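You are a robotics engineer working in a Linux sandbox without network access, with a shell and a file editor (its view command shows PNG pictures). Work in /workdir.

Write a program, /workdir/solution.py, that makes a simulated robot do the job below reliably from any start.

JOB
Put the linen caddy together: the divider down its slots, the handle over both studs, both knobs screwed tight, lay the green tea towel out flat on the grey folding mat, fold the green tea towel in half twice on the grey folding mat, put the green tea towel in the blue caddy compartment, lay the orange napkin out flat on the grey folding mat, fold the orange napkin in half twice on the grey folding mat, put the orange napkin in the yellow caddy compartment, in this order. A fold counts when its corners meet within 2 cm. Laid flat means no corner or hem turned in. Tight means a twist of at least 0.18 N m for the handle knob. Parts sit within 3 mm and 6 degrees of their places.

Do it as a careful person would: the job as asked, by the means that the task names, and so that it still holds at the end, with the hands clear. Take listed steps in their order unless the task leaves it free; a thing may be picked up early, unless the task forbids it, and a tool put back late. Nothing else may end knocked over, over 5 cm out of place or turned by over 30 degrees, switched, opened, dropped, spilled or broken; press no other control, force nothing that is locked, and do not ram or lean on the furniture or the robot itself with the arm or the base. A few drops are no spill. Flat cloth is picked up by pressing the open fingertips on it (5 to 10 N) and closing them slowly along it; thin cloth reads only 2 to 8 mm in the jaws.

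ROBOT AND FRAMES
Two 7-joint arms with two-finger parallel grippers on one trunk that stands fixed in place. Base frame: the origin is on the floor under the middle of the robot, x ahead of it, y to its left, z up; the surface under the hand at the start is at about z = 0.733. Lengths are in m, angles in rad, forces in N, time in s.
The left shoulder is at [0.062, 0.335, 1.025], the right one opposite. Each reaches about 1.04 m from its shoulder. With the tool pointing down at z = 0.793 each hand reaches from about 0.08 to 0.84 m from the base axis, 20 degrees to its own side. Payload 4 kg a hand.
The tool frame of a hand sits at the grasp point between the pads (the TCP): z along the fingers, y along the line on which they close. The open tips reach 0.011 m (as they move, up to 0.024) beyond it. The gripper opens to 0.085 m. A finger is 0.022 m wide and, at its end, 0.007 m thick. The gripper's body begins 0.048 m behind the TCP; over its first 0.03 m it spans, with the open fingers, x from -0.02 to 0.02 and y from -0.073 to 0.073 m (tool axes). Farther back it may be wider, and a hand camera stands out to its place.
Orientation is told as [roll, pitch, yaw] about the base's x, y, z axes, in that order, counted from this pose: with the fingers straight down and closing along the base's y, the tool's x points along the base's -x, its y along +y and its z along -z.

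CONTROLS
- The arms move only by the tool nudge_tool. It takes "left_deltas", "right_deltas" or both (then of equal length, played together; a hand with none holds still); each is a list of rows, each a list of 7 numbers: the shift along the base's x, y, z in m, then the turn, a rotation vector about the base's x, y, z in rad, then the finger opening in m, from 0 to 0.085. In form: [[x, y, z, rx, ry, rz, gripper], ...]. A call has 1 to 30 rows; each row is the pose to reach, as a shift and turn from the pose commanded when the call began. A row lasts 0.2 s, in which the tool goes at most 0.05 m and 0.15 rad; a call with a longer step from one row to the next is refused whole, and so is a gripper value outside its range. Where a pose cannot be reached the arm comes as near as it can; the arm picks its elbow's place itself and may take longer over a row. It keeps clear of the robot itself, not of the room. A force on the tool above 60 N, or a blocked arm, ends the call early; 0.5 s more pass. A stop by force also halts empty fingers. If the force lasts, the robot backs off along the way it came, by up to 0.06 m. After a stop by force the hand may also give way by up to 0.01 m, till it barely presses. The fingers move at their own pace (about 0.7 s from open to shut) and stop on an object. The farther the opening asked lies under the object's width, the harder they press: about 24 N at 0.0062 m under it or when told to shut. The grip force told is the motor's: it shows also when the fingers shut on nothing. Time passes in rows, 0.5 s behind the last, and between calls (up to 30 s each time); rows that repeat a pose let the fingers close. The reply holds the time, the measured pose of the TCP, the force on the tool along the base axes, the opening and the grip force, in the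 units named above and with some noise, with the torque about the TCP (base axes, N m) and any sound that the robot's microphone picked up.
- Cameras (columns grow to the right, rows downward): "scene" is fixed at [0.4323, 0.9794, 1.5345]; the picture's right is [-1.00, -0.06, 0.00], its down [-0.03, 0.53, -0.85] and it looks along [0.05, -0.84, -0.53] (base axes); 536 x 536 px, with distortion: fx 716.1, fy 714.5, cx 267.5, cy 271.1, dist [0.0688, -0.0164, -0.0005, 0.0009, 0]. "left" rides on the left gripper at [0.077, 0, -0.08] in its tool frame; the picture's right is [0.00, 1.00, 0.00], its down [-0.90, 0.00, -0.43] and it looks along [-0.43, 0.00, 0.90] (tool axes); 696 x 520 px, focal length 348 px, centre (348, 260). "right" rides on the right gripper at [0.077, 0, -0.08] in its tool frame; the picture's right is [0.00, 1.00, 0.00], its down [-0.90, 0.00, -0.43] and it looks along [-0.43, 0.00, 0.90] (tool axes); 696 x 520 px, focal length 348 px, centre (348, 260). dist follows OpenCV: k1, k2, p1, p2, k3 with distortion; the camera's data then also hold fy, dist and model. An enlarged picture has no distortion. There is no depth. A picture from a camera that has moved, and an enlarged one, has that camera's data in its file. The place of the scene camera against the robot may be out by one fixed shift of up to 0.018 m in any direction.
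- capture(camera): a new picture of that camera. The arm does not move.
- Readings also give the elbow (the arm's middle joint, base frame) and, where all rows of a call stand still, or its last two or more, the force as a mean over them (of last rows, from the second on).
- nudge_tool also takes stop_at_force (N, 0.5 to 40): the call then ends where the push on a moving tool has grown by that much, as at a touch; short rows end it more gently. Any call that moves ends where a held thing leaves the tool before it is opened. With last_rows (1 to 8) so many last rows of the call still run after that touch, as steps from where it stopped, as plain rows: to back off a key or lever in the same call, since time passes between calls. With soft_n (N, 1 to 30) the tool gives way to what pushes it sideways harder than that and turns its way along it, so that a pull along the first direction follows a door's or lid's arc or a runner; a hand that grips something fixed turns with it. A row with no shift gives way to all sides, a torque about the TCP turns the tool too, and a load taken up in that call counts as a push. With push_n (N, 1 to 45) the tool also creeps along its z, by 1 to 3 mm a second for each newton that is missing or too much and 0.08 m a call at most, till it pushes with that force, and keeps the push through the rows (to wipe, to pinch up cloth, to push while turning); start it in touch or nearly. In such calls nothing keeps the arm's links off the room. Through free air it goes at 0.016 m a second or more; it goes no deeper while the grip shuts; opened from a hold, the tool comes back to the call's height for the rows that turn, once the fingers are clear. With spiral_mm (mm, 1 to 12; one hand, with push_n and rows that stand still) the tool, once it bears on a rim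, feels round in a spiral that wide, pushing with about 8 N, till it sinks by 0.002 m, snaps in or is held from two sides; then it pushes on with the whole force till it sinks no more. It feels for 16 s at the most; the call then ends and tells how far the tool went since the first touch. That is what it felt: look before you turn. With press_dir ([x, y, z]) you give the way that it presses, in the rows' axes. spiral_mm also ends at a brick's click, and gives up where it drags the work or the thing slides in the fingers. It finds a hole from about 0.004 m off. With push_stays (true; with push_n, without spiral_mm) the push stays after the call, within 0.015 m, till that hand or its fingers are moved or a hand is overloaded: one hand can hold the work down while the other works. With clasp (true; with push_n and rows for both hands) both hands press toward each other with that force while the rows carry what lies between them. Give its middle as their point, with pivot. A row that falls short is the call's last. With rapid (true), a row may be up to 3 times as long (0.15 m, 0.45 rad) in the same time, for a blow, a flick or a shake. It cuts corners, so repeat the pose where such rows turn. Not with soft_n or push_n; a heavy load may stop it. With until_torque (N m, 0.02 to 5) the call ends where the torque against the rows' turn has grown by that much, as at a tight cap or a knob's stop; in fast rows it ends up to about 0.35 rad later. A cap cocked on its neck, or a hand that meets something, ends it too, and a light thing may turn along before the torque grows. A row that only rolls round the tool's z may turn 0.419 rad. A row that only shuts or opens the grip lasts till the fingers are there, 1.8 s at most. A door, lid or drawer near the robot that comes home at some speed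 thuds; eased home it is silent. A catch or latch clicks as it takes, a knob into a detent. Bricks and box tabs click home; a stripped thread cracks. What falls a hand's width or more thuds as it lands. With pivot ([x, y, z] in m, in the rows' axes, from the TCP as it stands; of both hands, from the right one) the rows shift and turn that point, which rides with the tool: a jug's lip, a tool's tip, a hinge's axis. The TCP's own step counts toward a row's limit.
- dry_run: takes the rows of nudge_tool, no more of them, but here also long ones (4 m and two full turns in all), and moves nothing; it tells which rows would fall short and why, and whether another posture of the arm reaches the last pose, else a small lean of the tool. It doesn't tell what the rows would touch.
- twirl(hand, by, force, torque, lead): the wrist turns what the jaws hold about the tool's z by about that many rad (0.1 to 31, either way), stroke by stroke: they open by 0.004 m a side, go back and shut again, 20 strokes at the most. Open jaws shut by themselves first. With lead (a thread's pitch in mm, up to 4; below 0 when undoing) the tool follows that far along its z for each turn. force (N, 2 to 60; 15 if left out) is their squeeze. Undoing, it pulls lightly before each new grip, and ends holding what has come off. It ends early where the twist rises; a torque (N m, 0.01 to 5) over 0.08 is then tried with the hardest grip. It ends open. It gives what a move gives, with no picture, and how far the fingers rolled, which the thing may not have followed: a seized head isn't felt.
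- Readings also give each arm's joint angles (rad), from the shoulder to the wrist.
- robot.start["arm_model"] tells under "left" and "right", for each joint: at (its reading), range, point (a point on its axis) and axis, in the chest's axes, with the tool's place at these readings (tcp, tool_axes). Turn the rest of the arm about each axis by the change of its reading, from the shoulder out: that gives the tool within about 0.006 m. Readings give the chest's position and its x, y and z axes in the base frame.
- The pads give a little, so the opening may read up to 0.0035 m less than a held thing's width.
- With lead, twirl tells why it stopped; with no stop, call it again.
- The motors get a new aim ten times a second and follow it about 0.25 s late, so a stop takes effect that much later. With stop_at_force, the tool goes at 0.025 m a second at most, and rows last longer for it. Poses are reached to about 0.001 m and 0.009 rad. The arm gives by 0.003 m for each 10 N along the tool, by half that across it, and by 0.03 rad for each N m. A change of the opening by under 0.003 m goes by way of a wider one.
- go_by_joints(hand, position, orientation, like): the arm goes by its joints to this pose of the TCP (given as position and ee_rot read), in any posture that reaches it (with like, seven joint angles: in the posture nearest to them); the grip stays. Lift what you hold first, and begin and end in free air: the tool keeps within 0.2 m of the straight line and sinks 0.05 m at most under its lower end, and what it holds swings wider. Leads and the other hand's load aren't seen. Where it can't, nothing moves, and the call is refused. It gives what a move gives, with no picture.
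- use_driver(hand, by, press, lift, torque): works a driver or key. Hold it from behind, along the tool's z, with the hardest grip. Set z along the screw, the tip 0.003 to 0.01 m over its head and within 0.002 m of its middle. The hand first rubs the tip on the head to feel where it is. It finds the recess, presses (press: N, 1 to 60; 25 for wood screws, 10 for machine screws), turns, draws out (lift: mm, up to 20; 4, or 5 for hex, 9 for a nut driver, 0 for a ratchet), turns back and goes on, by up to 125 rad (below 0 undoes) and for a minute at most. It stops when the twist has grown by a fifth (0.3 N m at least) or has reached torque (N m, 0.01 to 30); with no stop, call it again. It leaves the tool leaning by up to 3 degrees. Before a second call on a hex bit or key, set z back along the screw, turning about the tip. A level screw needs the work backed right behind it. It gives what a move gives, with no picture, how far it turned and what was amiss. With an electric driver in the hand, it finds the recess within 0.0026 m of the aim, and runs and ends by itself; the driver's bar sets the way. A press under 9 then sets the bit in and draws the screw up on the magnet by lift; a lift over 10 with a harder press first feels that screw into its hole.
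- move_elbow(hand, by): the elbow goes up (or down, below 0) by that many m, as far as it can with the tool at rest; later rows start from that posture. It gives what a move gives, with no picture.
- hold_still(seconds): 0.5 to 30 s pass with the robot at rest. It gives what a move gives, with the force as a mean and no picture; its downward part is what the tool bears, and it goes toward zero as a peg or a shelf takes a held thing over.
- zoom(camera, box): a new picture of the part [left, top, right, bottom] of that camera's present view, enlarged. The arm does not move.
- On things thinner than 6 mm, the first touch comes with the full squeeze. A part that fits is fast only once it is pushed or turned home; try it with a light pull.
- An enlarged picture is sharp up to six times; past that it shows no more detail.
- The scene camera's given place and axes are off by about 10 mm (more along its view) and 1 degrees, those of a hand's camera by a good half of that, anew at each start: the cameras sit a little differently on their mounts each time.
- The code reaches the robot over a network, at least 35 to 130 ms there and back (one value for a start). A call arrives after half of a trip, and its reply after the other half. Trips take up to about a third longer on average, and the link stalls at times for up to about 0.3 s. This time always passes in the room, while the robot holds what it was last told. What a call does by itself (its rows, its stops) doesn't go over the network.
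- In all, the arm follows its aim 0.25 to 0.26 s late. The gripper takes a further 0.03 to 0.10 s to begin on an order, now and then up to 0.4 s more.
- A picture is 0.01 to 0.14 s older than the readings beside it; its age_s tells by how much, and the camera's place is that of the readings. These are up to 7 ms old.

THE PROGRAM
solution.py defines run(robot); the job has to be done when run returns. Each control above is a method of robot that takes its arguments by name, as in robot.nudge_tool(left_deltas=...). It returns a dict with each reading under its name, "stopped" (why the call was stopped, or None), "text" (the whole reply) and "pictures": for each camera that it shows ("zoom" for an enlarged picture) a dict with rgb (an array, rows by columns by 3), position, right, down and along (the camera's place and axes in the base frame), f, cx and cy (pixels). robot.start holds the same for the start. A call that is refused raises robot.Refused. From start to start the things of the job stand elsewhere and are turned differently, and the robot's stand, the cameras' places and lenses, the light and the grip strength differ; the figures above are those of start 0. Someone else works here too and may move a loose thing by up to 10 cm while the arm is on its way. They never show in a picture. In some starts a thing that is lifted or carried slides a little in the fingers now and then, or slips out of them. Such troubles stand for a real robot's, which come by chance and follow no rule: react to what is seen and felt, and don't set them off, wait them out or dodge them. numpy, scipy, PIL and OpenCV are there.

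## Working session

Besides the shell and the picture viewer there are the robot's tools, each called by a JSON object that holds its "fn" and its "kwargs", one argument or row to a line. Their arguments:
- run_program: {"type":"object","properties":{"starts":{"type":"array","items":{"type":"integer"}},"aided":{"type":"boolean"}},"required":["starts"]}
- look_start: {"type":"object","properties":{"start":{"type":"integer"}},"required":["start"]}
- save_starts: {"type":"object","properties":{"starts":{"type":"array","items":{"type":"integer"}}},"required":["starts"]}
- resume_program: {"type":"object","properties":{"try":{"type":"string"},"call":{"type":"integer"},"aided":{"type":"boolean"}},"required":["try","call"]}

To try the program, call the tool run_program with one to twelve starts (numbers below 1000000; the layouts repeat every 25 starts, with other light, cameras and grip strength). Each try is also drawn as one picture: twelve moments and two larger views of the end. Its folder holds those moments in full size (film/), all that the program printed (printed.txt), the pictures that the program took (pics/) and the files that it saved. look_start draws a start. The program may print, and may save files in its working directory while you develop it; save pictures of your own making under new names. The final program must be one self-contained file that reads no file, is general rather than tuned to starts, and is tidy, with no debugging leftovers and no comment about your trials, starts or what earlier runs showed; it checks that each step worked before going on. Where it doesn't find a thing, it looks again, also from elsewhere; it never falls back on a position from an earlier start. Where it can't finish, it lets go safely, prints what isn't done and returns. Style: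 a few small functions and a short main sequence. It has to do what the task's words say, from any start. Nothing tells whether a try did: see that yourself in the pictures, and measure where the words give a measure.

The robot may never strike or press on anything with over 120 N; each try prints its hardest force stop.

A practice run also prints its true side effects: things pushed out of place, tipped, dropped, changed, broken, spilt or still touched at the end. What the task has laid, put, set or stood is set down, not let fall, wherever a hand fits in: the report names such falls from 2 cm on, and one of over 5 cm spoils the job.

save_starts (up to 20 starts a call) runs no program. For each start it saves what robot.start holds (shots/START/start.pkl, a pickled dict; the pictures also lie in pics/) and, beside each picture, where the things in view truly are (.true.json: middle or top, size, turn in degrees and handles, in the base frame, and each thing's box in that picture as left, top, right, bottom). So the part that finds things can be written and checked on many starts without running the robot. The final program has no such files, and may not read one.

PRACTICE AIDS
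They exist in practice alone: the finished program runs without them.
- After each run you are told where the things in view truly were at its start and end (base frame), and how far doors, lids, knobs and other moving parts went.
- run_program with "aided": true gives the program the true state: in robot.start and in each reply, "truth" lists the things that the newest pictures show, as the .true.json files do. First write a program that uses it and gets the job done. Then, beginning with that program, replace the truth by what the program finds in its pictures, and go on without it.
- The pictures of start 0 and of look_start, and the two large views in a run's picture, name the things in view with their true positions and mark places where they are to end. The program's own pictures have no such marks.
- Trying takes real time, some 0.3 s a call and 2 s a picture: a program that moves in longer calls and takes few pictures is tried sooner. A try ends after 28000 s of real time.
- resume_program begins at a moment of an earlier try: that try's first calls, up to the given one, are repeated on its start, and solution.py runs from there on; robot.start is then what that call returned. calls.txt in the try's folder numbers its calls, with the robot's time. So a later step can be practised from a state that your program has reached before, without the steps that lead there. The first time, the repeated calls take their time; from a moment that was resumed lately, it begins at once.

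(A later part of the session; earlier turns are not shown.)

```bash
cd /workdir && cat src/e_fold.py; cat dev/hooks.py; cat dev/build.sh
```

```text
# ---------------------------------------------------------------- folding and stowing

VAR = dict(high=False, bend=1.0, gate=0.08)  # DEV
def PEEK(rig, tag): pass  # DEV
TRAILING = np.array([-0.45, 0])  # the fingers' lean when they draw a cloth away from the robot
RIDGE, GAPE, SCOOP_LEAN, LAYER = 0.044, 0.08, 1.08, 0.00115


def ridge_grips(mat, shape):
    """The stances, with their cost, at the two ends of the line across the cloth's middle."""
    near_l, near_r, far_r, far_l = (corner.point for corner in shape.quad())
    across = unit(near_l + far_l - near_r - far_r)
    ends = {LEFT: (near_l + far_l) / 2 - 0.016 * across, RIGHT: (near_r + far_r) / 2 + 0.014 * across}
    for cost, poses in together({h: stances(h, mat, ends[h], np.cross(across, UP)) for h in HANDS}):
        yield cost + abs(poses[RIGHT][5]) + 0.05 * sum(abs(poses[h][3] - CAMERA_OUT[h]) for h in HANDS), poses


def fold_hanging(rig, mat, shape):
    """Lifts the cloth by its middle line and draws the hanging halves over the table's edge, which closes them up."""
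    def hands(way):
        return {h: [tips_at(h, [edge + ahead, tips_of(poses[h])[1]], up, poses[h][3] - wrapped(poses[h][3], np.pi / 2),
                            TRAILING + [0, poses[h][5]]) for ahead, up in way] for h in HANDS}
    poses, drop, edge = cheapest(ridge_grips(mat, shape)), shape.sides()[1::2].mean() / 2, mat.low[0] - 0.02
    rig.park(RIGHT)
    for hand in HANDS:
        touch_down(rig, hand, poses[hand], RIDGE)
    gather(rig, dict.fromkeys(HANDS, np.zeros(3)), RIDGE, 8)
    rig.go({hand: shifted(poses[hand], 0.06 * UP) for hand in HANDS}, speed=0.1)
    rig.go(hands([(shape.middle[0] - edge, drop + 0.01), (0.03, drop - 0.012)]), speed=0.15)
    rig.go(hands([(-0.05, drop - 0.042), (-0.02, drop - 0.07)]), speed=0.06)
    rig.go(hands([(0.06, 0.05), (drop, 0.03), (drop + 0.14, 0.018)]), speed=0.12)
    let_go(rig, HANDS)
    return at([edge + 0.14 + drop / 2, shape.middle[1]], MAT_Z)


def scooping(point, aim, opening=GAPE, lean=SCOOP_LEAN, roll=0.0):
    """The pose of a hand that leans far over to point this way, with its lower fingertip at the point."""
    p = pose(point, aim + np.pi / 2 + roll, toward(aim) * lean)
    return shifted(p, -axes_of(p) @ [0, opening / 2, TIP - 0.012 * (opening / OPEN) ** 3])


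def scoop(rig, mat, hand, corner, along):
    """The other hand lifts a corner, so that this one can slip a finger under the edge that runs along from there.

    Gives the height at which that fingertip just clears the mat.
    """
    def lifting(up, inward):
        return tips_at(helper, hold + inward * corner.inward, up, stance[3], 0.4 * along)

    def under(depth, aside, z):
        return scooping(at(corner.point + depth * across + aside * along, z), heading(across) - 0.25)
    helper, across = OTHER[hand], unit(corner.inward - along * (corner.inward @ along))
    hold = corner.point + 0.026 * across + 0.008 * along
    stance = cheapest((cost + 0.1 * abs(p[3] - CAMERA_OUT[helper]), p)
                      for cost, p in stances(helper, mat, hold, across, 0, TILT))
    rig.park(helper)
    if hand == LEFT:
        rig.swing(LEFT, bent_back(LEFT, 1.2))
    rig.go({hand: [under(0.1, 0.13, MAT_Z + 0.05), under(-0.03, 0.13, MAT_Z + 0.025)]}, GAPE)
    z = rig.lower(hand, MAT_Z, 2) - under(0, 0, 0)[2] + 0.003
    rig.go({hand: under(-0.03, 0.13, z)})
    pinch(rig, helper, stance, across)
    rig.go({helper: [lifting(0.02, 0), lifting(0.065, 0.018)]}, speed=0.08)
    print(z, rig.read(hand, 'joint angles'), gap(*map(rig.pose, HANDS)))  # DEV
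    rig.go({hand: [under(-0.015, 0.085, z), under(0.05, 0.085, z)]}, speed=0.05)
    PEEK(rig, 'in' + hand[0]); print(gap(*map(rig.pose, HANDS)))  # DEV
    rig.go({helper: lifting(0.04, 0), hand: under(0.045, 0.1, z)}, speed=0.05)
    return z


def clamp(rig, hand, tip, aim, layers):
    """Brings the upper finger down on the lower one, and checks that all layers are between them."""
    here = rig.pose(hand)
    rig.call("nudge_tool", **{f"{hand}_deltas": [rig.row(here, scooping(tip + 0.003 * UP, aim, opening), opening)
                                                 for opening in np.linspace(GAPE, 0, 9)[1:]]})
    rig.grip[hand] = 0
    PEEK(rig, 'shut' + hand[0])  # DEV
    if rig.width(hand) < (layers - 0.45) * LAYER:
        raise Failed("not all layers are in the fingers")


def fold_over(rig, mat, shape):
    """Turns the near half over onto the far half like a page: the left hand has its open corner, the right the other."""
    def turning(start, end, part):
        reach = (1 - 0.1 * abs(np.sin(2 * np.pi * part))) * np.exp(1j * np.pi * part)
        return (start + end) / 2 + (start - end) / 2 * reach.real + (apart(start, end) / 2 - 0.012) * reach.imag * UP
    near_l, near_r, far_r, far_l = shape.quad()
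    left = unit(near_l.point - near_r.point)
    ahead, aim = np.cross(left, UP), heading(-left) + 0.3
    z = scoop(rig, mat, LEFT, near_r, left)
    start, end = at(near_l.point + 0.02 * ahead - 0.035 * left, z), far_l.point - 0.018 * ahead - 0.03 * left
    rig.go({LEFT: scooping(start + 0.016 * ahead + 0.008 * left, aim + 1),
            RIGHT: shifted(rig.pose(RIGHT), -0.015 * UP - 0.006 * left)}, speed=0.05)
    PEEK(rig, 'slidl')  # DEV
    rig.go({LEFT: [scooping(start + (0.016 * ahead + 0.008 * left) * rest, aim + rest)
                   for rest in (0.8, 0.6, 0.4, 0.2, 0)]})
    PEEK(rig, 'turnl')  # DEV
    clamp(rig, LEFT, start, aim, 2)
    rig.go({LEFT: [scooping(start + 0.003 * UP, aim, 0, lean) for lean in (VAR['bend'], SCOOP_LEAN)]})
    held, parts = rig.pose(RIGHT), np.linspace(0, 1, 17)[1:]
    spine = at(tips_of(held), MAT_Z + 0.012), at(far_r.point - 0.026 * ahead + 0.002 * left, MAT_Z + 0.012)
    rig.go({LEFT: [scooping(turning(at(start, MAT_Z + 0.016), at(end, MAT_Z + 0.016), part), aim - 0.47 * part,
                            0, SCOOP_LEAN, np.pi * part) for part in parts],
            RIGHT: [reaching(RIGHT, turning(*spine, part), held[3], held[4:], offset=(0, 0, TIP)) for part in parts]},
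           speed=0.08)
    PEEK(rig, 'overl')  # DEV
    here = rig.pose(LEFT)
    rig.go({LEFT: shifted(here, 0.012 * axes_of(here)[:, 1]), RIGHT: rig.pose(RIGHT)}, 0.024, speed=0.03)
    rig.go({h: [shifted(rig.pose(h), 0.04 * left * (h == LEFT) + up * UP) for up in (0.003, 0.06)] for h in HANDS}, speed=0.08)
    return shape.middle + 0.07 * ahead


def find_floor(rig, cloth):
    floor = search(rig, f"{cloth.floor} compartment", lambda view: floor_in(view, cloth.floor))
    return floor_in(rig.look(RIGHT, floor.middle, 0.38, 0.5 * np.pi, 0.1), cloth.floor) or floor


def stow(rig, mat, shape, floor):
    """Takes the packet by its spine and draws it over the caddy's rim, so that it settles flat in its compartment."""
    _, near, far, _ = shape.quad()
    aim, z = heading(far.point - near.point) + np.pi / 2, scoop(rig, mat, RIGHT, far, unit(near.point - far.point))
    tip = at((near.point + far.point) / 2 + 0.032 * toward(aim), z)
    rig.go({RIGHT: scooping(tip, aim), LEFT: shifted(rig.pose(LEFT), -0.018 * UP)}, speed=0.05)
    let_go(rig, [LEFT])
    rig.park(LEFT)
    clamp(rig, RIGHT, tip, aim, 4)
    end = floor.middle + [0.01 * np.sign(floor.middle[0] - mat.middle[0]), -0.055, 0]
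    rig.go({RIGHT: tips_at(RIGHT, end + 0.3 * ASIDE, 0.025, np.pi, 0.5 * ASIDE)}, speed=0.08)
    PEEK(rig, 'dragged')  # DEV
    way = ((0.24, 0.06), (0.2, 0.08), (0.12, 0.07), (0.05, 0.045), (0, 0.016))
    rig.go({RIGHT: [tips_at(RIGHT, end + ASIDE * back, up, np.pi) for back, up in way]}, speed=0.1)
    PEEK(rig, 'stowed')  # DEV
    rig.fingers([RIGHT], 0.03)
    rig.go({RIGHT: shifted(rig.pose(RIGHT), 0.1 * UP)})


def take_out(rig, mat, cloth, floor):
    pinch(rig, RIGHT, tips_at(RIGHT, floor.middle + [0.01 * np.sign(floor.middle[0] - mat.middle[0]), 0.04, 0], 0, np.pi), ASIDE, 0.036)
    return trail(rig, mat, cloth, RIGHT)

import sys, time, traceback, functools; sys.path.insert(0,'/workdir/dev')
from util import Log
RB=None
def note(*a): RB.note(*a)
def start(robot):
    global RB
    RB=Log(robot); return Rig(RB)
def finish(): print(round(time.time()-RB.t0),'s',' '*3000)
K=[0]
def save(rgb,tag):
    cv2.imwrite(f'v{K[0]:02d}_{tag}.png',np.uint8(np.clip(rgb,0,255))[...,::-1]); K[0]+=1
def TC(cloth): return np.array(RB.truth[cloth.name]['own_corners'])
import pickle
def draw(shape,cloth,tag,marks=()):
    pl=shape.plan; im=np.ascontiguousarray(np.uint8(pl.rgb.clip(0,255)))
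    P=lambda p:tuple(int(c) for c in pl.cells(np.asarray(p))[::-1])
    for c in (shape.corners() if shape.stray()>0.025 else shape.quad()): cv2.line(im,P(c.tip-c.inward*0.005),P(c.tip-c.inward*0.025),(0,0,255),1)
    for c in marks: cv2.line(im,P(c.tip-c.inward*0.005),P(c.tip-c.inward*0.025),(255,255,0),3)
    if cloth.name in RB.truth:
        for c in TC(cloth): cv2.circle(im,P(c),4,(255,0,255),2)
        tag+=f"_o{RB.truth[cloth.name]['lies_open']:.2f}"
    tag+=f"_a{shape.area/cloth.width/cloth.length:.2f}"
    r,c=pl.cells(shape.middle); h=170; r=int(np.clip(r,h,len(im)-h)); c=int(np.clip(c,h,len(im)-h))
    pickle.dump(dict(outline=shape.outline,rgb=np.uint8(pl.rgb.clip(0,255)),corner=pl.corner,step=pl.step,truth=RB.truth.get(cloth.name),cloth=tuple(cloth)),open(f's{K[0]:02d}.pkl','wb'))
    save(im[r-h:r+h,c-h:c+h],tag)
_gather=gather
WID={}
def gather(rig,slides,*a,**k):
    try: return _gather(rig,slides,*a,**k)
    finally:
        for hand in slides: WID[hand]=round(float(rig.width(hand))*1000,1); print(f'{hand[0]}{rig.width(hand)*1000:.1f}',end=' ')
_taut=pull_taut
def pull_taut(*a):
    r=_taut(*a); print(f't{r*100:.0f}',end=' '); return r
def quick(rig,seat=True):
    del PROBES[9:]
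    """calibration and an aided assembly without screwing"""
    for h in HANDS: rig.park(h)
    mat=search(rig,'mat',mat_in); rig.gains[RIGHT]=125/mat.grey
    for h in (RIGHT,LEFT): retry(3,calibrate,rig,mat,h)
    rig.fingers(HANDS,0); rig.fingers(HANDS,0)
    for h in HANDS: rig.shut[h]=float(rig.read(h,'opening'))
    RB.f.write(f'# cal {rig.mount[RIGHT]*1000} {rig.gains[RIGHT]}\n')
    import pickle; pickle.dump((rig.mount,rig.gains,rig.shut,mat._asdict()),open('state.pkl','wb'))
    for part,n,dy in ((DIVIDER,'caddy divider',0),(HANDLE,'caddy handle',0),(KNOB,'handle knob0',-0.117),(KNOB,'handle knob1',0.117)):
        for k in range(4):
            if k or part is DIVIDER: rig.look(RIGHT,mat.middle-0.1*ASIDE,0.55,np.pi)
            if n not in RB.truth: break
            t=RB.truth[n]; p=np.array(t['centre']); yaw=4.71 if part is KNOB else wrist_yaw(RIGHT,p,np.radians(t['yaw']),4.71)
            if p[1]<mat.low[1] or p[2]<0.7: break
            try:
                g=reaching(RIGHT,at(p,part.take_z if p[2]>0.75 or not k else 0.758),yaw); rig.travel({RIGHT:shifted(g,0.04*UP)},OPEN if t['tilt'] else part.width+0.024)
                if apart(RB.truth[n]['centre'],p)>0.002: continue
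                rig.go({RIGHT:g}); rig.settle(RIGHT,g); rig.fingers([RIGHT],0)
                if rig.width(RIGHT)<0.005: raise Failed('empty')
                c=RB.truth['linen caddy']; a=np.radians(c['yaw']+90); place=np.array(c['centre'])+toward(a)*0.02+toward(a+np.pi/2)*dy
                if seat and k<2 and not t['tilt']: seat_part(rig,part,rig.pose(RIGHT),place,1.5*np.pi+a)
                else: rig.travel({RIGHT:reaching(RIGHT,np.array([mat.low[0]-0.07,-0.65,0.85]),4.71)}); rig.fingers([RIGHT],OPEN)
                break
            except Failed as e: print(n,str(e)[-40:])
    note('assembled')
    return mat
def load(rig,d):
    import pickle
    rig.mount,rig.gains,rig.shut,m=pickle.load(open(f'/workdir/runs/{d}/state.pkl','rb'))
    mid=at([m['low'][0]+0.28,(m['low'][1]+m['high'][1])/2],MAT_Z); mat=Mat(mid-MAT_SIZE/2,mid,mid+MAT_SIZE/2,m['grey'])
    for h in HANDS: rig.grip[h]=0.0 if rig.read(h,'opening')<0.01 else float(min(OPEN,rig.read(h,'opening')))
    return mat
def snap(rig,point,size=0.05,cam='scene',tag=''):
    p=RB._r.start['pictures'].get('scene') if cam=='scene' and 'scene' in RB._r.start.get('pictures',{}) else None
    if p is None:
        if cam!='scene' or not hasattr(snap,'p'): p=RB.capture(camera=cam)['pictures'][cam]
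        if cam=='scene': p=snap.p=getattr(snap,'p',p)
    l=np.array([p[k] for k in('right','down','along')])@(np.array(point)-p['position']); u=np.array([p['cx'],p['cy']])+p['f']*l[:2]/l[2]; r=np.clip(p['f']*size/l[2],12,255)
    H,W=p['rgb'].shape[:2]; u=np.clip(u,r,[W-r,H-r])
    save(RB.zoom(camera=cam,box=[int(u[0]-r),int(u[1]-r),int(u[0]+r),int(u[1]+r)])['pictures']['zoom']['rgb'],f'{RB.n}{tag}')
_find=find_cloth
def meet(cloth):
    T=TC(cloth); D=np.linalg.norm(T[:,None]-T,axis=2); o=RB.truth[cloth.name]['lies_open']
    if D.max()<0.1: return f'_m{D.max()*1000:.0f}'
    m=np.sort(D,axis=1)[:,1]
    return f'_m{m[T[:,1].argmax()]*1000:.0f},{m[T[:,1].argmin()]*1000:.0f}' if m.max()<0.06 else ''
def find_cloth(rig,mat,cloth,near):
    s=_find(rig,mat,cloth,near)
    if cloth.name in RB.truth:
        print(f"|{K[0]}@{RB.n} o{RB.truth[cloth.name]['lies_open']*100:.0f}{meet(cloth)}",end=' '); draw(s,cloth,meet(cloth))
    else: print(f"|{K[0]}@{RB.n}",end=' '); draw(s,cloth,'')
    return s
def auto(rig,run='042'):
    """loads the calibration of the try that this run resumes"""
    import glob,re
    p=list(RB.start['right_position']); t=RB.start['t']; best=None
    for f in glob.glob(f'/workdir/runs/{run}_start*/log.txt'):
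        for l in open(f):
            m=re.match(r'\d+ t=([\d.]+).* R p(\[.*?\])',l)
            if m:
                e=abs(float(m.group(1))-t)*0.001+np.abs(np.array(eval(m.group(2)))-p).sum()
                if best is None or e<best[0]: best=(e,f.split('/')[-2])
    print(best[1]); return load(rig,best[1])
def tipsnap(rig,hand,tag='',size=0.04):
    p=rig.pose(hand); snap(rig,p[:3]+axes_of(p)[:,2]*TIP,size,hand,hand[0]+tag)
def ordered(cloth):
    T=TC(cloth); return [int(np.argmax(T@v)) for v in ([-1,1,0],[-1,-1,0],[1,-1,0],[1,1,0])]
def mm(v): return np.rint(np.asarray(v)*1000).astype(int).tolist()
def held(rig,cloth,h):
    p=rig.pose(h); A=axes_of(p); tip=p[:3]+A[:,2]*TIP; T=TC(cloth); return mm((T[np.argmin(np.linalg.norm(T-tip,axis=1))]-tip)@A)
_call=Rig.call; CAD=[None]
def _c(self,name,**a):
    r=_call(self,name,**a)
    for k in r:
        if 'out of reach' in k: print(f'[OOR {RB.n} {k[0]} {str(r[k])[-75:-1]}]',end=' ')
    c=RB.truth.get('linen caddy')
    if c:
        c=np.r_[c['centre'][:2],np.radians(c['yaw'])*0.2]
        if CAD[0] is not None and np.abs(c-CAD[0]).max()>0.0025: print(f'[CADDY {RB.n} {mm(c-CAD[0])} {[f.name for f in traceback.extract_stack()[-6:-2]]}]',end=' '); CAD[0]=c
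        if CAD[0] is None: CAD[0]=c
    return r
Rig.call=_c
CUR=[TOWEL]
def corners_rel():
    T=TC(CUR[0]); return mm(T-T[0])[1:]
def peek_pics(rig,tag):
    h={'l':LEFT,'r':RIGHT}.get(tag[-1])
    if h: tipsnap(rig,h,tag,0.1)
    snap(rig,at(tips_of(rig.pose(h or RIGHT)),0.76)+0.05*ASIDE*(h is None),0.11 if h else 0.17,tag=tag)
    print(tag,round(rig.width(h or RIGHT)*1000,1),corners_rel())
#!/bin/bash
# build.sh [devmain.py] : concatenates src into solution.py (with the dev main if given)
cd /workdir
cat src/[a-y]_*.py > solution.py
[ -f src/z_main.py ] && cat src/z_main.py >> solution.py
[ -n "$1" ] && cat dev/hooks.py $1 >> solution.py
python -m py_compile solution.py
```

```bash
cd /workdir && cat src/c_caddy.py; cat dev/util.py; cat dev/m_e.py; cat dev/m_h.py
```

```text
# ---------------------------------------------------------------- finding the things on the table

Mat, MAT_SIZE = namedtuple("Mat", "low middle high grey"), np.array([0.56, 0.45, 0])
FLOOR_Z, STUD_Z, STUD_SPAN, SLOT_FROM_END = 0.736, 0.868, 0.234, 0.254
LEAST_TURN = 25  # rad that a knob must have run down its stud before a stiff twist means that it is tight
# Colour, length, width, top when lying on the mat, and the TCP's height to take it, once it has entered and when seated.
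Part = namedtuple("Part", "name colour length width top take_z enter_z seat_z")
DIVIDER = Part("divider", "red", 0.212, 0.015, 0.789, 0.782, 0.893, 0.785)
HANDLE = Part("handle", "mint", 0.264, 0.026, 0.749, 0.758, 0.9, 0.875)
KNOB = Part("knob", None, 0.03, 0.03, 0.748, 0.760, 0.903, 0.8985)
PROBES = sorted(((along, across) for along in range(-3, 4) for across in (-1, 0, 1)), key=lambda p: np.hypot(*p))
OVERVIEWS = (([0.56, -0.3, MAT_Z], 0.45), ([0.5, -0.3, MAT_Z], np.pi), ([0.55, -0.25, MAT_Z], 1.5 * np.pi),
             ([0.55, -0.5, MAT_Z], 0.5 * np.pi))


def search(rig, name, find):
    """What find makes of the first overview in which it finds anything."""
    for point, yaw in OVERVIEWS:
        found = find(rig.look(RIGHT, np.array(point), 0.55, yaw))
        if found is not None:
            return found
    raise Failed(f"the {name} is nowhere to be seen")


def table_plan(view, z):
    return Plan(view, np.array([0.55, -0.3, z]), 0.55, 0.002)


def mat_in(view):
    """The mat: the largest even grey patch. Its colour comes with it."""
    plan = table_plan(view, MAT_Z)
    shade = np.log(plan.rgb + 1)
    dull = plan.seen & (np.ptp(shade, axis=2) < 0.2)
    dull[:, :200] = dull[:, 400:] = dull[:200] = dull[350:] = False
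    grey = np.median(plan.rgb[dull], axis=0)
    shade = cv2.blur(shade - np.log(grey + 1), (3, 3))
    for outline in plan.outlines(opened((np.ptp(shade, axis=2) < 0.07) & (np.abs(shade[..., 1] + 0.1) < 0.35), 6))[:1]:
        low, high = np.percentile(outline, [3, 97], axis=0)
        if 0.45 < high[0] - low[0] < MAT_SIZE[0] + 0.03 and abs(high[1] - low[1] - MAT_SIZE[1]) < 0.02:
            middle = at([low[0] + MAT_SIZE[0] / 2, (low[1] + high[1]) / 2], MAT_Z)  # the far edge may lie in shadow
            return Mat(middle - MAT_SIZE / 2, middle, middle + MAT_SIZE / 2, grey)
    return None


def floor_in(view, colour):
    plan = table_plan(view, FLOOR_Z)
    boxes = [Box(o) for o in plan.outlines(opened(coloured(plan.rgb, colour), 2))[:1]]
    return boxes[0] if boxes and boxes[0].width > 0.1 else None


def slot_in(view):
    """The middle of the strip between the caddy's two floors and the way along it."""
    blue, yellow = floor_in(view, "blue"), floor_in(view, "yellow")
    if blue is None or yellow is None:
        return None
    ways = [toward(heading(blue.along) + quarter * np.pi / 2) for quarter in range(4)]
    quarter = np.argmax(np.dot(ways, yellow.middle - blue.middle))
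    end = blue.middle - ways[quarter] * (blue.width if quarter % 2 else blue.length) / 2
    return end + ways[quarter] * SLOT_FROM_END, np.cross(UP, ways[quarter])


def find_stud(rig, near):
    near = at(near, STUD_Z)
    for height in (0.16, 0.15, 0.19):
        found = spot(rig.look(RIGHT, near, height, 0.5 * np.pi, 0), near, 0.0032, 0.02, by_colour=True)
        if found is not None and apart(found, near) < 0.005:
            return found
        near = near if found is None else found
    raise Failed("a stud is not to be seen")


def stud_places(rig):
    middle = search(rig, "caddy", slot_in)[0]
    slot = slot_in(rig.look(RIGHT, middle, 0.38, 0.5 * np.pi, 0.17))
    if slot is None:
        raise Failed("the caddy is not where it was seen")
    return [slot[0] + slot[1] * STUD_SPAN * end for end in (-0.5, 0.5)]


def part_in(plan, part, mat, near):
    """The box of the loose part nearest to a point, or None."""
    if part.colour:
        mask = closed(coloured(plan.rgb, part.colour), 2)
    else:
        value = plan.rgb.max(axis=2)
        mask = plan.seen & (value < 0.55 * cv2.medianBlur(np.uint8(value.clip(0, 255)), int(0.04 / plan.step) * 2 + 1))
        mask = binary_fill_holes(closed(mask, round(0.004 / plan.step)))
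    boxes = [Box(o) for o in plan.outlines(opened(mask, round(0.003 / plan.step)))]
    boxes = [b for b in boxes if -0.008 < b.length - part.length < 0.012 + 0.15 * part.length
             and b.width > 0.8 * part.width and np.all(b.middle[:2] > mat.low[:2] - [0.01, 0.0])
             and np.all(b.middle[:2] < mat.high[:2] + [0.01, 0.1])]
    return min(boxes, key=lambda b: apart(b.middle, near), default=None)


def holes_in(view, box):
    return [spot(view, box.middle + box.along * STUD_SPAN * end, 0.0045, 0.015) for end in (-0.5, 0.5)]


def find_part(rig, mat, part):
    return search(rig, part.name, lambda view: part_in(table_plan(view, part.top), part, mat, mat.middle))


def calibrate(rig, mat, hand):
    """Finds how the hand's camera sits on its mount from the handle's holes, seen from all round."""
    box = find_part(rig, mat, HANDLE)
    marks = np.array([box.middle + box.along * STUD_SPAN * end for end in (-0.5, 0.5)])
    rig.park(OTHER[hand])
    aim = min(marks, key=lambda m: apart(m, SHOULDER[hand] + 0.3 * AHEAD)) * 0.4 + box.middle * 0.6
    views, sightings = [], []
    for turn, height in ((0.5, 0.38), (1.7, 0.27), (2.9, 0.4), (4.1, 0.27), (5.3, 0.35)):
        views.append(rig.look(hand, aim, height, heading(aim - SHOULDER[hand]) + turn))
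        sightings += [(len(views) - 1, m, views[-1].pixels(p)) for m, p in enumerate(holes_in(views[-1], box))
                      if p is not None]
    rig.park(LEFT)
    mount, miss = fit_mount(views, sightings, marks) if len(sightings) > 5 else (None, np.inf)
    if miss > 0.6:
        raise Failed("the handle's holes were not seen well from all round")
    plans = [Plan(view, mat.middle, 0.2, 0.005) for view in views]
    grey = np.median(np.vstack([plan.rgb[plan.seen] for plan in plans]), axis=0)
    rig.mount[hand], rig.gains[hand] = mount, rig.gains[hand] * 125 / grey


# ---------------------------------------------------------------- putting the caddy together

def knob_yaw(rig, box, post, plan):
    """The yaw that keeps the hand and its camera off the caddy's post and the fingers off dark things."""
    def room(yaw):
        x, y = -toward(yaw), toward(yaw + np.pi / 2)
        corners = box.middle + np.array([0.095 * x, -0.065 * x, 0.06 * y, -0.06 * y, 0.08 * x + 0.04 * y, 0.08 * x - 0.04 * y])
        under = plan.rgb[plan.cells(box.middle + np.outer([-0.035, 0.035], y))].min() / np.median(plan.rgb)
        return min(apart(corners, post).min(), 0.06) + 0.1 * min(under, 0.6) - 0.001 * abs(yaw - np.pi / 2)
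    return max(heading(box.middle - SHOULDER[RIGHT]) + np.arange(0.4, 5.9, 0.1), key=room)


def take_part(rig, mat, part, post):
    """Picks the part up after a last look from close by. Gives the pose of the grip."""
    box = find_part(rig, mat, part)
    for _ in range(4):
        yaw = 0.5 * np.pi if part is KNOB else wrist_yaw(RIGHT, box.middle, heading(box.along), 1.5 * np.pi)
        view = rig.look(RIGHT, box.middle, 0.27, yaw, 0 if part is KNOB else 0.38)
        plan = Plan(view, box.middle, 0.25)
        aim, box = box, part_in(plan, part, mat, box.middle) or find_part(rig, mat, part)
        if apart(aim.middle, box.middle) < 0.015 and apart(rig.pose(RIGHT), box.middle) < 0.15:
            break
    if part is KNOB:
        yaw = knob_yaw(rig, box, post, plan)
    else:
        holes = holes_in(view, box) if part is HANDLE else [None]
        if all(h is not None for h in holes):
            box.middle, box.along = np.mean(holes, axis=0), unit(holes[1] - holes[0])
        yaw = wrist_yaw(RIGHT, box.middle, heading(box.along), yaw)
    grip = reaching(RIGHT, at(box.middle, part.take_z), yaw)
    rig.travel({RIGHT: shifted(grip, 0.045 * UP)}, part.width + 0.024)
    rig.settle(RIGHT, shifted(grip, 0.045 * UP))
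    if rig.lower(RIGHT, part.take_z, 8) > part.take_z + 0.004:
        raise Failed(f"the fingers met something on the way to the {part.name}")
    rig.settle(RIGHT, grip)
    rig.fingers([RIGHT], 0)
    if abs(rig.width(RIGHT) - part.width + 0.001) > 0.003:
        rig.fingers([RIGHT], OPEN)
        raise Failed(f"the {part.name} is not in the fingers")
    return rig.pose(RIGHT)


def feel_down(rig, start, z, force):
    """Lowers the held part to a height, trying a little to each side where it catches. True if it gets there."""
    for probe in PROBES:
        above = shifted(level(start, rig.pose(RIGHT)[2]), axes_of(start) @ np.r_[probe, -3] * [0.0013, 0.001, 0.0013])
        if any(probe):
            rig.go({RIGHT: [level(rig.pose(RIGHT), above[2]), above]}, speed=0.02)
            rig.settle(RIGHT, above)
        if rig.lower(RIGHT, z - 0.003, force, 0.008) < z:
            return True
    return False


def spiral_down(rig, start, z, force):
    """As feel_down, for a part that is held firmly enough to be pressed on."""
    for width in (3, 4):
        if rig.lower(RIGHT, z - 0.003, 2 * force) > z:
            rig.call("nudge_tool", right_deltas=[[0.0] * 7] * 2, push_n=8, spiral_mm=width)
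        if rig.pose(RIGHT)[2] < z:
            return True
        rig.go({RIGHT: [level(rig.pose(RIGHT), start[2]), start]})
    return False


def seat_part(rig, part, grip, place, yaw):
    """Lowers the held part into its place, or else lays it back."""
    pitch = grip[4:] @ toward(grip[3])[:2]
    over = pose(at(place, 0.914), yaw, pitch * toward(yaw))
    rig.travel({RIGHT: shifted(over, 0.015 * UP)}, clear=0.96)
    rig.settle(RIGHT, over)
    seated = ((spiral_down if part is KNOB else feel_down)(rig, over, part.enter_z, 1.5)
              and feel_down(rig, rig.pose(RIGHT), part.seat_z + 0.0025, 4.5)
              and abs(rig.lower(RIGHT, part.seat_z - 0.008, 6, 0.008) - part.seat_z) < 0.003)
    if not seated:
        rig.travel({RIGHT: shifted(grip, 0.03 * UP)}, clear=0.96)
        rig.lower(RIGHT, grip[2] - 0.005, 4)
    rig.fingers([RIGHT], part.width + 0.02)
    if not seated:
        raise Failed(f"the {part.name} did not go into its place")


def fit_bar(rig, mat, part):
    far, near = (find_stud(rig, place) for place in stud_places(rig))
    grip = take_part(rig, mat, part, near)
    middle = (far + near) / 2
    seat_part(rig, part, grip, middle, wrist_yaw(RIGHT, middle, heading(near - far), grip[3]))


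def fit_knob(rig, mat, end):
    places = stud_places(rig)
    stud = find_stud(rig, places[end])
    seat_part(rig, KNOB, take_part(rig, mat, KNOB, places[1]), stud, 2.6)


def tighten(rig):
    """Screws the knob between the fingers down till it is tight. One that binds on the way is backed off."""
    turned = 0
    for _ in range(10):
        reply = rig.call("twirl", hand=RIGHT, by=31, lead=1.0, torque=0.25)
        turned += abs(reply["fingers rolled"])
        if reply["stopped"] and turned < LEAST_TURN:
            turned -= abs(rig.call("twirl", hand=RIGHT, by=-min(turned + 0.1, 6), lead=-1.0)["fingers rolled"])
        elif "torque asked" in (reply["stopped"] or ""):
            return
    raise Failed("a knob does not get tight")


def assemble(rig, mat):
    for part in (DIVIDER, HANDLE):
        retry(5, fit_bar, rig, mat, part)
    for end in (0, 1):
        retry(5, fit_knob, rig, mat, end)
        tighten(rig)
import time, numpy as np
np.set_printoptions(precision=4, suppress=True, linewidth=200)
class Log:
    """wraps robot; logs each call compactly"""
    def __init__(self, robot, level=1):
        self._r=robot; self.start=robot.start; self.Refused=robot.Refused; self.n=0; self.level=level
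        self.truth={}; self._upd(robot.start); self.f=open('log.txt','w'); self.t0=time.time(); self.t=0
    def _upd(self,r):
        k=0
        for t in r.get('truth') or []:
            n=t['name']
            if n=='handle knob': n+=str(k); k+=1
            self.truth[n]=t
    def __getattr__(self,name):
        fn=getattr(self._r,name)
        def f(**a):
            t=time.time()
            try: r=fn(**a)
            except self.Refused as e:
                self.n+=1; print(self.n,name,'REFUSED',e,file=self.f,flush=True); raise
            self.n+=1; self._upd(r); self.t=r.get('t',self.t)
            hs=[h for h in('left','right') if h+'_deltas' in a or a.get('hand')==h]
            o={k:(len(v) if 'deltas' in k else (np.round(v,3).tolist() if not isinstance(v,(str,bool)) else v)) for k,v in a.items()}
            s=f"{self.n} t={self.t} ({time.time()-t:.1f}s) {name} {o}"
            for h in hs:
                if h+'_position' in r: s+=f" | {h[0].upper()} p{r[h+'_position']} r{r[h+'_ee_rot']} F{r[h+'_contact_force']} M{r[h+'_moment']} o{r[h+'_opening']} g{r[h+'_grasp_force']} q7={r[h+'_joint angles'][6]}"
            std=('stopped','text','t','truth','pictures','taken','chest position','chest axes')
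            ex={k:v for k,v in r.items() if k not in std and not any(k==h+'_'+w for h in('left','right') for w in('position','ee_rot','contact_force','moment','opening','grasp_force','joint angles','elbow')) and 'joints allow' not in k}
            if r['stopped']: s+=f" STOP:{r['stopped']}"
            if ex and name!='zoom': s+=f" {ex}"
            print(s.replace(', ',','),file=self.f,flush=True)
            return r
        return f
    def note(self,*a):
        print(f'[{self.n} t={self.t}]',*a); print('#',*a,file=self.f,flush=True)
import json, random
def rec(**k):
    with open('rec.jsonl','a') as f: f.write(json.dumps(dict(k,n=RB.n,pic=K[0]-1,**VAR))+'\n')
def closeup(rig,cloth,point,tag):
    v=rig.look(RIGHT,point,0.3,np.pi/2,0.2); pl=Plan(v,point,0.14,0.0005)
    pickle.dump(dict(pic=v.picture,mount=rig.mount[RIGHT],gains=rig.gains[RIGHT],point=point,truth=RB.truth[cloth.name],cloth=tuple(cloth)),open(f'c{K[0]:02d}.pkl','wb'))
    save(pl.rgb,tag+meet(cloth))
def run(robot):
    rig=start(robot); random.seed(float(robot.start['right_position'][0])+time.time())
    try:
        mat=quick(rig)
        for cloth in (TOWEL,NAPKIN):
            near=mat.middle+0.25*ASIDE; floor=find_floor(rig,cloth)
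            for ep in range(2):
                if time.time()-RB.t0>LIMIT: break
                VAR.update({k:random.choice(v) for k,v in CHOICES.items()}); inside=False
                def rel(k): T=TC(cloth)[o]; return mm(T[[3,2,1]]-T[0]) if k else mm([T[3]-T[0],T[2]-T[1]])
                def look(near,k,what):
                    w=dict(WID); shape=find_cloth(rig,mat,cloth,near)
                    rec(what=what,cloth=cloth.colour,ep=ep,rel=rel(k),m=meet(cloth),sides=mm(shape.sides()),stray=mm(shape.stray()),w=[w[h] for h in HANDS]); return shape
                try:
                    k0=K[0]; shape=lay_flat(rig,mat,cloth,near); o=ordered(cloth); print('FLAT',end=' ')
                    rec(what='flat',cloth=cloth.colour,ep=ep,looks=K[0]-k0,o=RB.truth[cloth.name]['lies_open'],top=mm(RB.truth[cloth.name]['top_z']-MAT_Z),rel=mm(TC(cloth)[o]-[c.point for c in shape.quad()]),sides=mm(shape.sides()))
                    shape=look(fold(rig,mat,shape,VAR['open1'],0.014),0,'f1')
                    shape=look(slide(rig,mat,shape,at([max(0.47,mat.low[0]+0.185),mat.middle[1]+0.05],MAT_Z),np.pi/2),0,'s1')
                    shape=look(fold(rig,mat,shape,VAR['open2'],VAR['inset']),1,'f2'); near=shape.middle; closeup(rig,cloth,at(near,MAT_Z+0.005),'F')
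                    if np.abs(rel(1)).max()<40:
                        shape=look(slide(rig,mat,shape,at([floor.middle[0],mat.low[1]+0.17],MAT_Z),-np.pi/2),1,'s2')
                        stow(rig,mat,shape,floor); inside=True; closeup(rig,cloth,floor.middle+0.005*UP,'IN'); print('IN',meet(cloth))
                        rec(what='in',cloth=cloth.colour,ep=ep,rel=rel(1),m=meet(cloth),w=WID[RIGHT],top=mm(RB.truth[cloth.name]['top_z']-FLOOR_Z),at=mm(TC(cloth).mean(0)-floor.middle))
                        if ep==0: near=retry(3,take_out,rig,mat,cloth,floor)
                    elif ep: 
                        shape=look(slide(rig,mat,shape,at([floor.middle[0],mat.low[1]+0.17],MAT_Z),-np.pi/2),1,'s2'); stow(rig,mat,shape,floor)
                except Failed as e:
                    print('FAILED',RB.n,e); rec(what='fail',why=str(e)); retry(3,set_down,rig,mat,cloth); near=mat.middle
                    if ep or inside: raise
    except Exception: traceback.print_exc(file=sys.stdout,limit=-1)
    finish()
import builtins
def print(*a,**k):
    if 'file' not in k and not (len(a)>2 and str(a[-1]).isspace()):
        with open('out.txt','a') as f: builtins.print(*a,**k,file=f)
    else: builtins.print(*a,**k)
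LIMIT=2300
CHOICES=dict(open1=[0.044,0.052],open2=[0.045,0.052,0.084],inset=[0.013,0.024],high=[True,False],stow_in=[0.025,0.04],stow_up=[0.0,0.03])
PEEK=peek_pics
def run(robot):
    rig=start(robot)
    try:
        mat=load(rig,'042_start11'); rig.view(RIGHT)
        cloth=CUR[0]=TOWEL
        shape=_find(rig,mat,cloth,np.array(RB.truth[cloth.name]['centre']))
        if shape.sides()[1]>0.25:
            shape=find_cloth(rig,mat,cloth,fold_over(rig,mat,shape)); print(corners_rel()); snap(rig,shape.middle,0.12); return finish()
        if shape.middle[0]>0.55:
            shape=find_cloth(rig,mat,cloth,slide(rig,mat,shape,at([0.5,mat.high[1]-0.11],MAT_Z),np.pi/2)); print('N',RB.n)
        floor=find_floor(rig,cloth); print(corners_rel())
        stow(rig,mat,shape,floor); save(rig.look(RIGHT,floor.middle,0.3,np.pi).rgb,'end'); print(meet(cloth),corners_rel(),RB.truth[cloth.name]['lies_open'])
    except Exception: print(traceback.format_exc(chain=False)[-700:])
    finish()
```

View /workdir/start0/pics/000_scene.png

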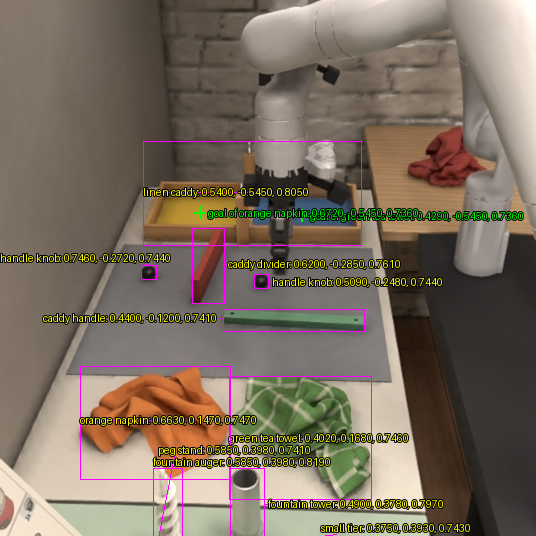

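```bash
cd /workdir; ls runs/079_start3 | head -30; ls runs | wc -l; ls dev
```

```text
c08.pkl
calls.txt
film
film.png
log.txt
out.txt
pics
printed.txt
rec.jsonl
s00.pkl
s01.pkl
s02.pkl
s03.pkl
s04.pkl
s05.pkl
s06.pkl
s07.pkl
s09.pkl
s10.pkl
s11.pkl
s12.pkl
s13.pkl
s14.pkl
s15.pkl
s16.pkl
s17.pkl
s18.pkl
s19.pkl
s20.pkl
s21.pkl
143
__pycache__
aided_asm.py
an_fold.py
base.py
build.sh
cl.py
fold1.py
hooks.py
last.sh
lg.sh
m_asm.py
m_d.py
m_e.py
m_f.py
m_fold1.py
m_g.py
m_h.py
m_m.py
m_p.py
m_r.py
m_s.py
m_t.py
mont.py
off.py
old_d_cloth.py
old_d_cloth2.py
old_e_fold.py
old_e_fold2.py
pipe1.py
probes.sh
recs.py
t_acc.py
t_cal.py
t_col.py
t_flat.py
t_geo.py
t_seg.py
util.py
```

```bash
cd /workdir && grep -h -o "STOP:[a-zA-Z ,';:]*" runs/*/log.txt | sort | uniq -c | sort -rn | head -20; grep -l -i "left the\|slipped\|leaves" runs/*/log.txt | head -20; cat dev/m_asm.py; grep -h twirl runs/035_start*/log.txt | cut -c1-60,190-420 | head -8
```

```text
   2505 STOP:stopped in row 
     19 STOP:the twist at the wrist rose to the torque asked for 
runs/005_start3/log.txt
runs/010_start0/log.txt
runs/013_start0/log.txt
runs/016_start5/log.txt
runs/031_start1/log.txt
runs/036_start20/log.txt
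runs/036_start3/log.txt
runs/037_start20/log.txt
runs/040_start1/log.txt
runs/040_start13/log.txt
runs/040_start3/log.txt
runs/049_start11/log.txt
runs/051_start11/log.txt
runs/062_start11/log.txt
runs/065_start11/log.txt
runs/071_start11/log.txt
runs/079_start0/log.txt
runs/079_start1/log.txt
runs/079_start13/log.txt
runs/079_start18/log.txt
def inhand(rig,part):
    RB.capture(camera='right'); p=rig.pose(RIGHT)
    t=min((t for n,t in RB.truth.items() if (part.name in n and ('knob' in n)==(part is KNOB))),key=lambda t:np.linalg.norm(t['centre']-p[:3]))
    dy=0 if part is KNOB else ((t['yaw']-np.degrees(p[3])+90)%180-90).round(1)
    return f"{((t['centre']-p[:3])@axes_of(p)*1000).round(0)} tilt {t['tilt']} yaw {dy}"
_seat,_feel=seat_part,feel_down
def seat_part(rig,part,*a):
    global PART; PART=part
    print(part.name,'taken',inhand(rig,part),end=' '); 
    try: return _seat(rig,part,*a)
    finally: print()
def feel_down(rig,start,z,force):
    if force<2: print('-> over',inhand(rig,PART),end=' ')
    n=[0]; lo=rig.lower
    def lower(*a): n[0]+=1; return lo(*a)
    rig.lower=lower
    try: r=_feel(rig,start,z,force)
    finally: del rig.lower
    print('probes',n[0],r,((rig.pose(RIGHT)-start)[:3]@axes_of(start)*1000)[:2].round(1),end=' ')
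    return r
_sp=spiral_down
def spiral_down(rig,start,z,force):
    print('-> over',inhand(rig,PART),end=' '); t=RB.t; r=_sp(rig,start,z,force); print('spiral',r,round(RB.t-t),((rig.pose(RIGHT)-start)[:3]@axes_of(start)*1000)[:2].round(1),end=' '); return r
def run(robot):
    rig=start(robot)
    try:
        rig.park(LEFT)
        mat=search(rig,'mat',mat_in); rig.gains[RIGHT]=125/mat.grey
        retry(3,calibrate,rig,mat,RIGHT); note('cal',rig.mount[RIGHT]*1000,rig.gains[RIGHT])
        assemble(rig,mat)
        rig.park(RIGHT)
    except Exception: traceback.print_exc(file=sys.stdout,limit=-1)
    finish()
158 t=307.3 (31.7s) twirl {'hand': 'right','by': 31,'lead': 59 {'left_mean force': [-0.03,0.0,-0.1],'right_mean force': [-0.04,-0.04,0.18],'fingers rolled': 15.882,'strokes': 6}
159 t=379.2 (38.1s) twirl {'hand': 'right','by': 31,'lead': 3 {'left_mean force': [0.02,-0.1,0.05],'right_mean force': [-0.03,0.04,-0.01],'fingers rolled': 15.708,'strokes': 6}
160 t=428.1 (27.0s) twirl {'hand': 'right','by': 31,'lead': OP:the twist at the wrist rose to the torque asked for {'left_mean force': [0.17,0.12,0.09],'right_mean force': [0.1,0.16,-0.14],'fingers rolled': 6.283,'strokes': 5}
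194 t=537.6 (34.5s) twirl {'hand': 'right','by': 31,'lead':  {'left_mean force': [-0.02,0.16,0.13],'right_mean force': [0.18,-0.08,-0.03],'fingers rolled': 16.057,'strokes': 6}
195 t=608.9 (38.8s) twirl {'hand': 'right','by': 31,'lead': 8 {'left_mean force': [-0.22,-0.18,0.31],'right_mean force': [0.14,-0.07,-0.08],'fingers rolled': 15.708,'strokes': 6}
196 t=648.3 (22.5s) twirl {'hand': 'right','by': 31,'lead': P:the twist at the wrist rose to the torque asked for {'left_mean force': [0.05,0.01,0.04],'right_mean force': [-0.03,-0.15,-0.15],'fingers rolled': 5.62,'strokes': 4}
197 t=660.1 (8.4s) twirl {'hand': 'right','by': -3,'lead': - [-0.09,-0.02,0.11],'right_mean force': [-0.09,-0.04,-0.11],'fingers rolled': -3.002,'strokes': 2}
198 t=677.1 (10.3s) twirl {'hand': 'right','by': 31,'lead': TOP:the twist at the wrist rose to the torque asked for {'left_mean force': [-0.18,0.07,0.13],'right_mean force': [-0.15,0.05,0.04],'fingers rolled': 2.513,'strokes': 3}
```

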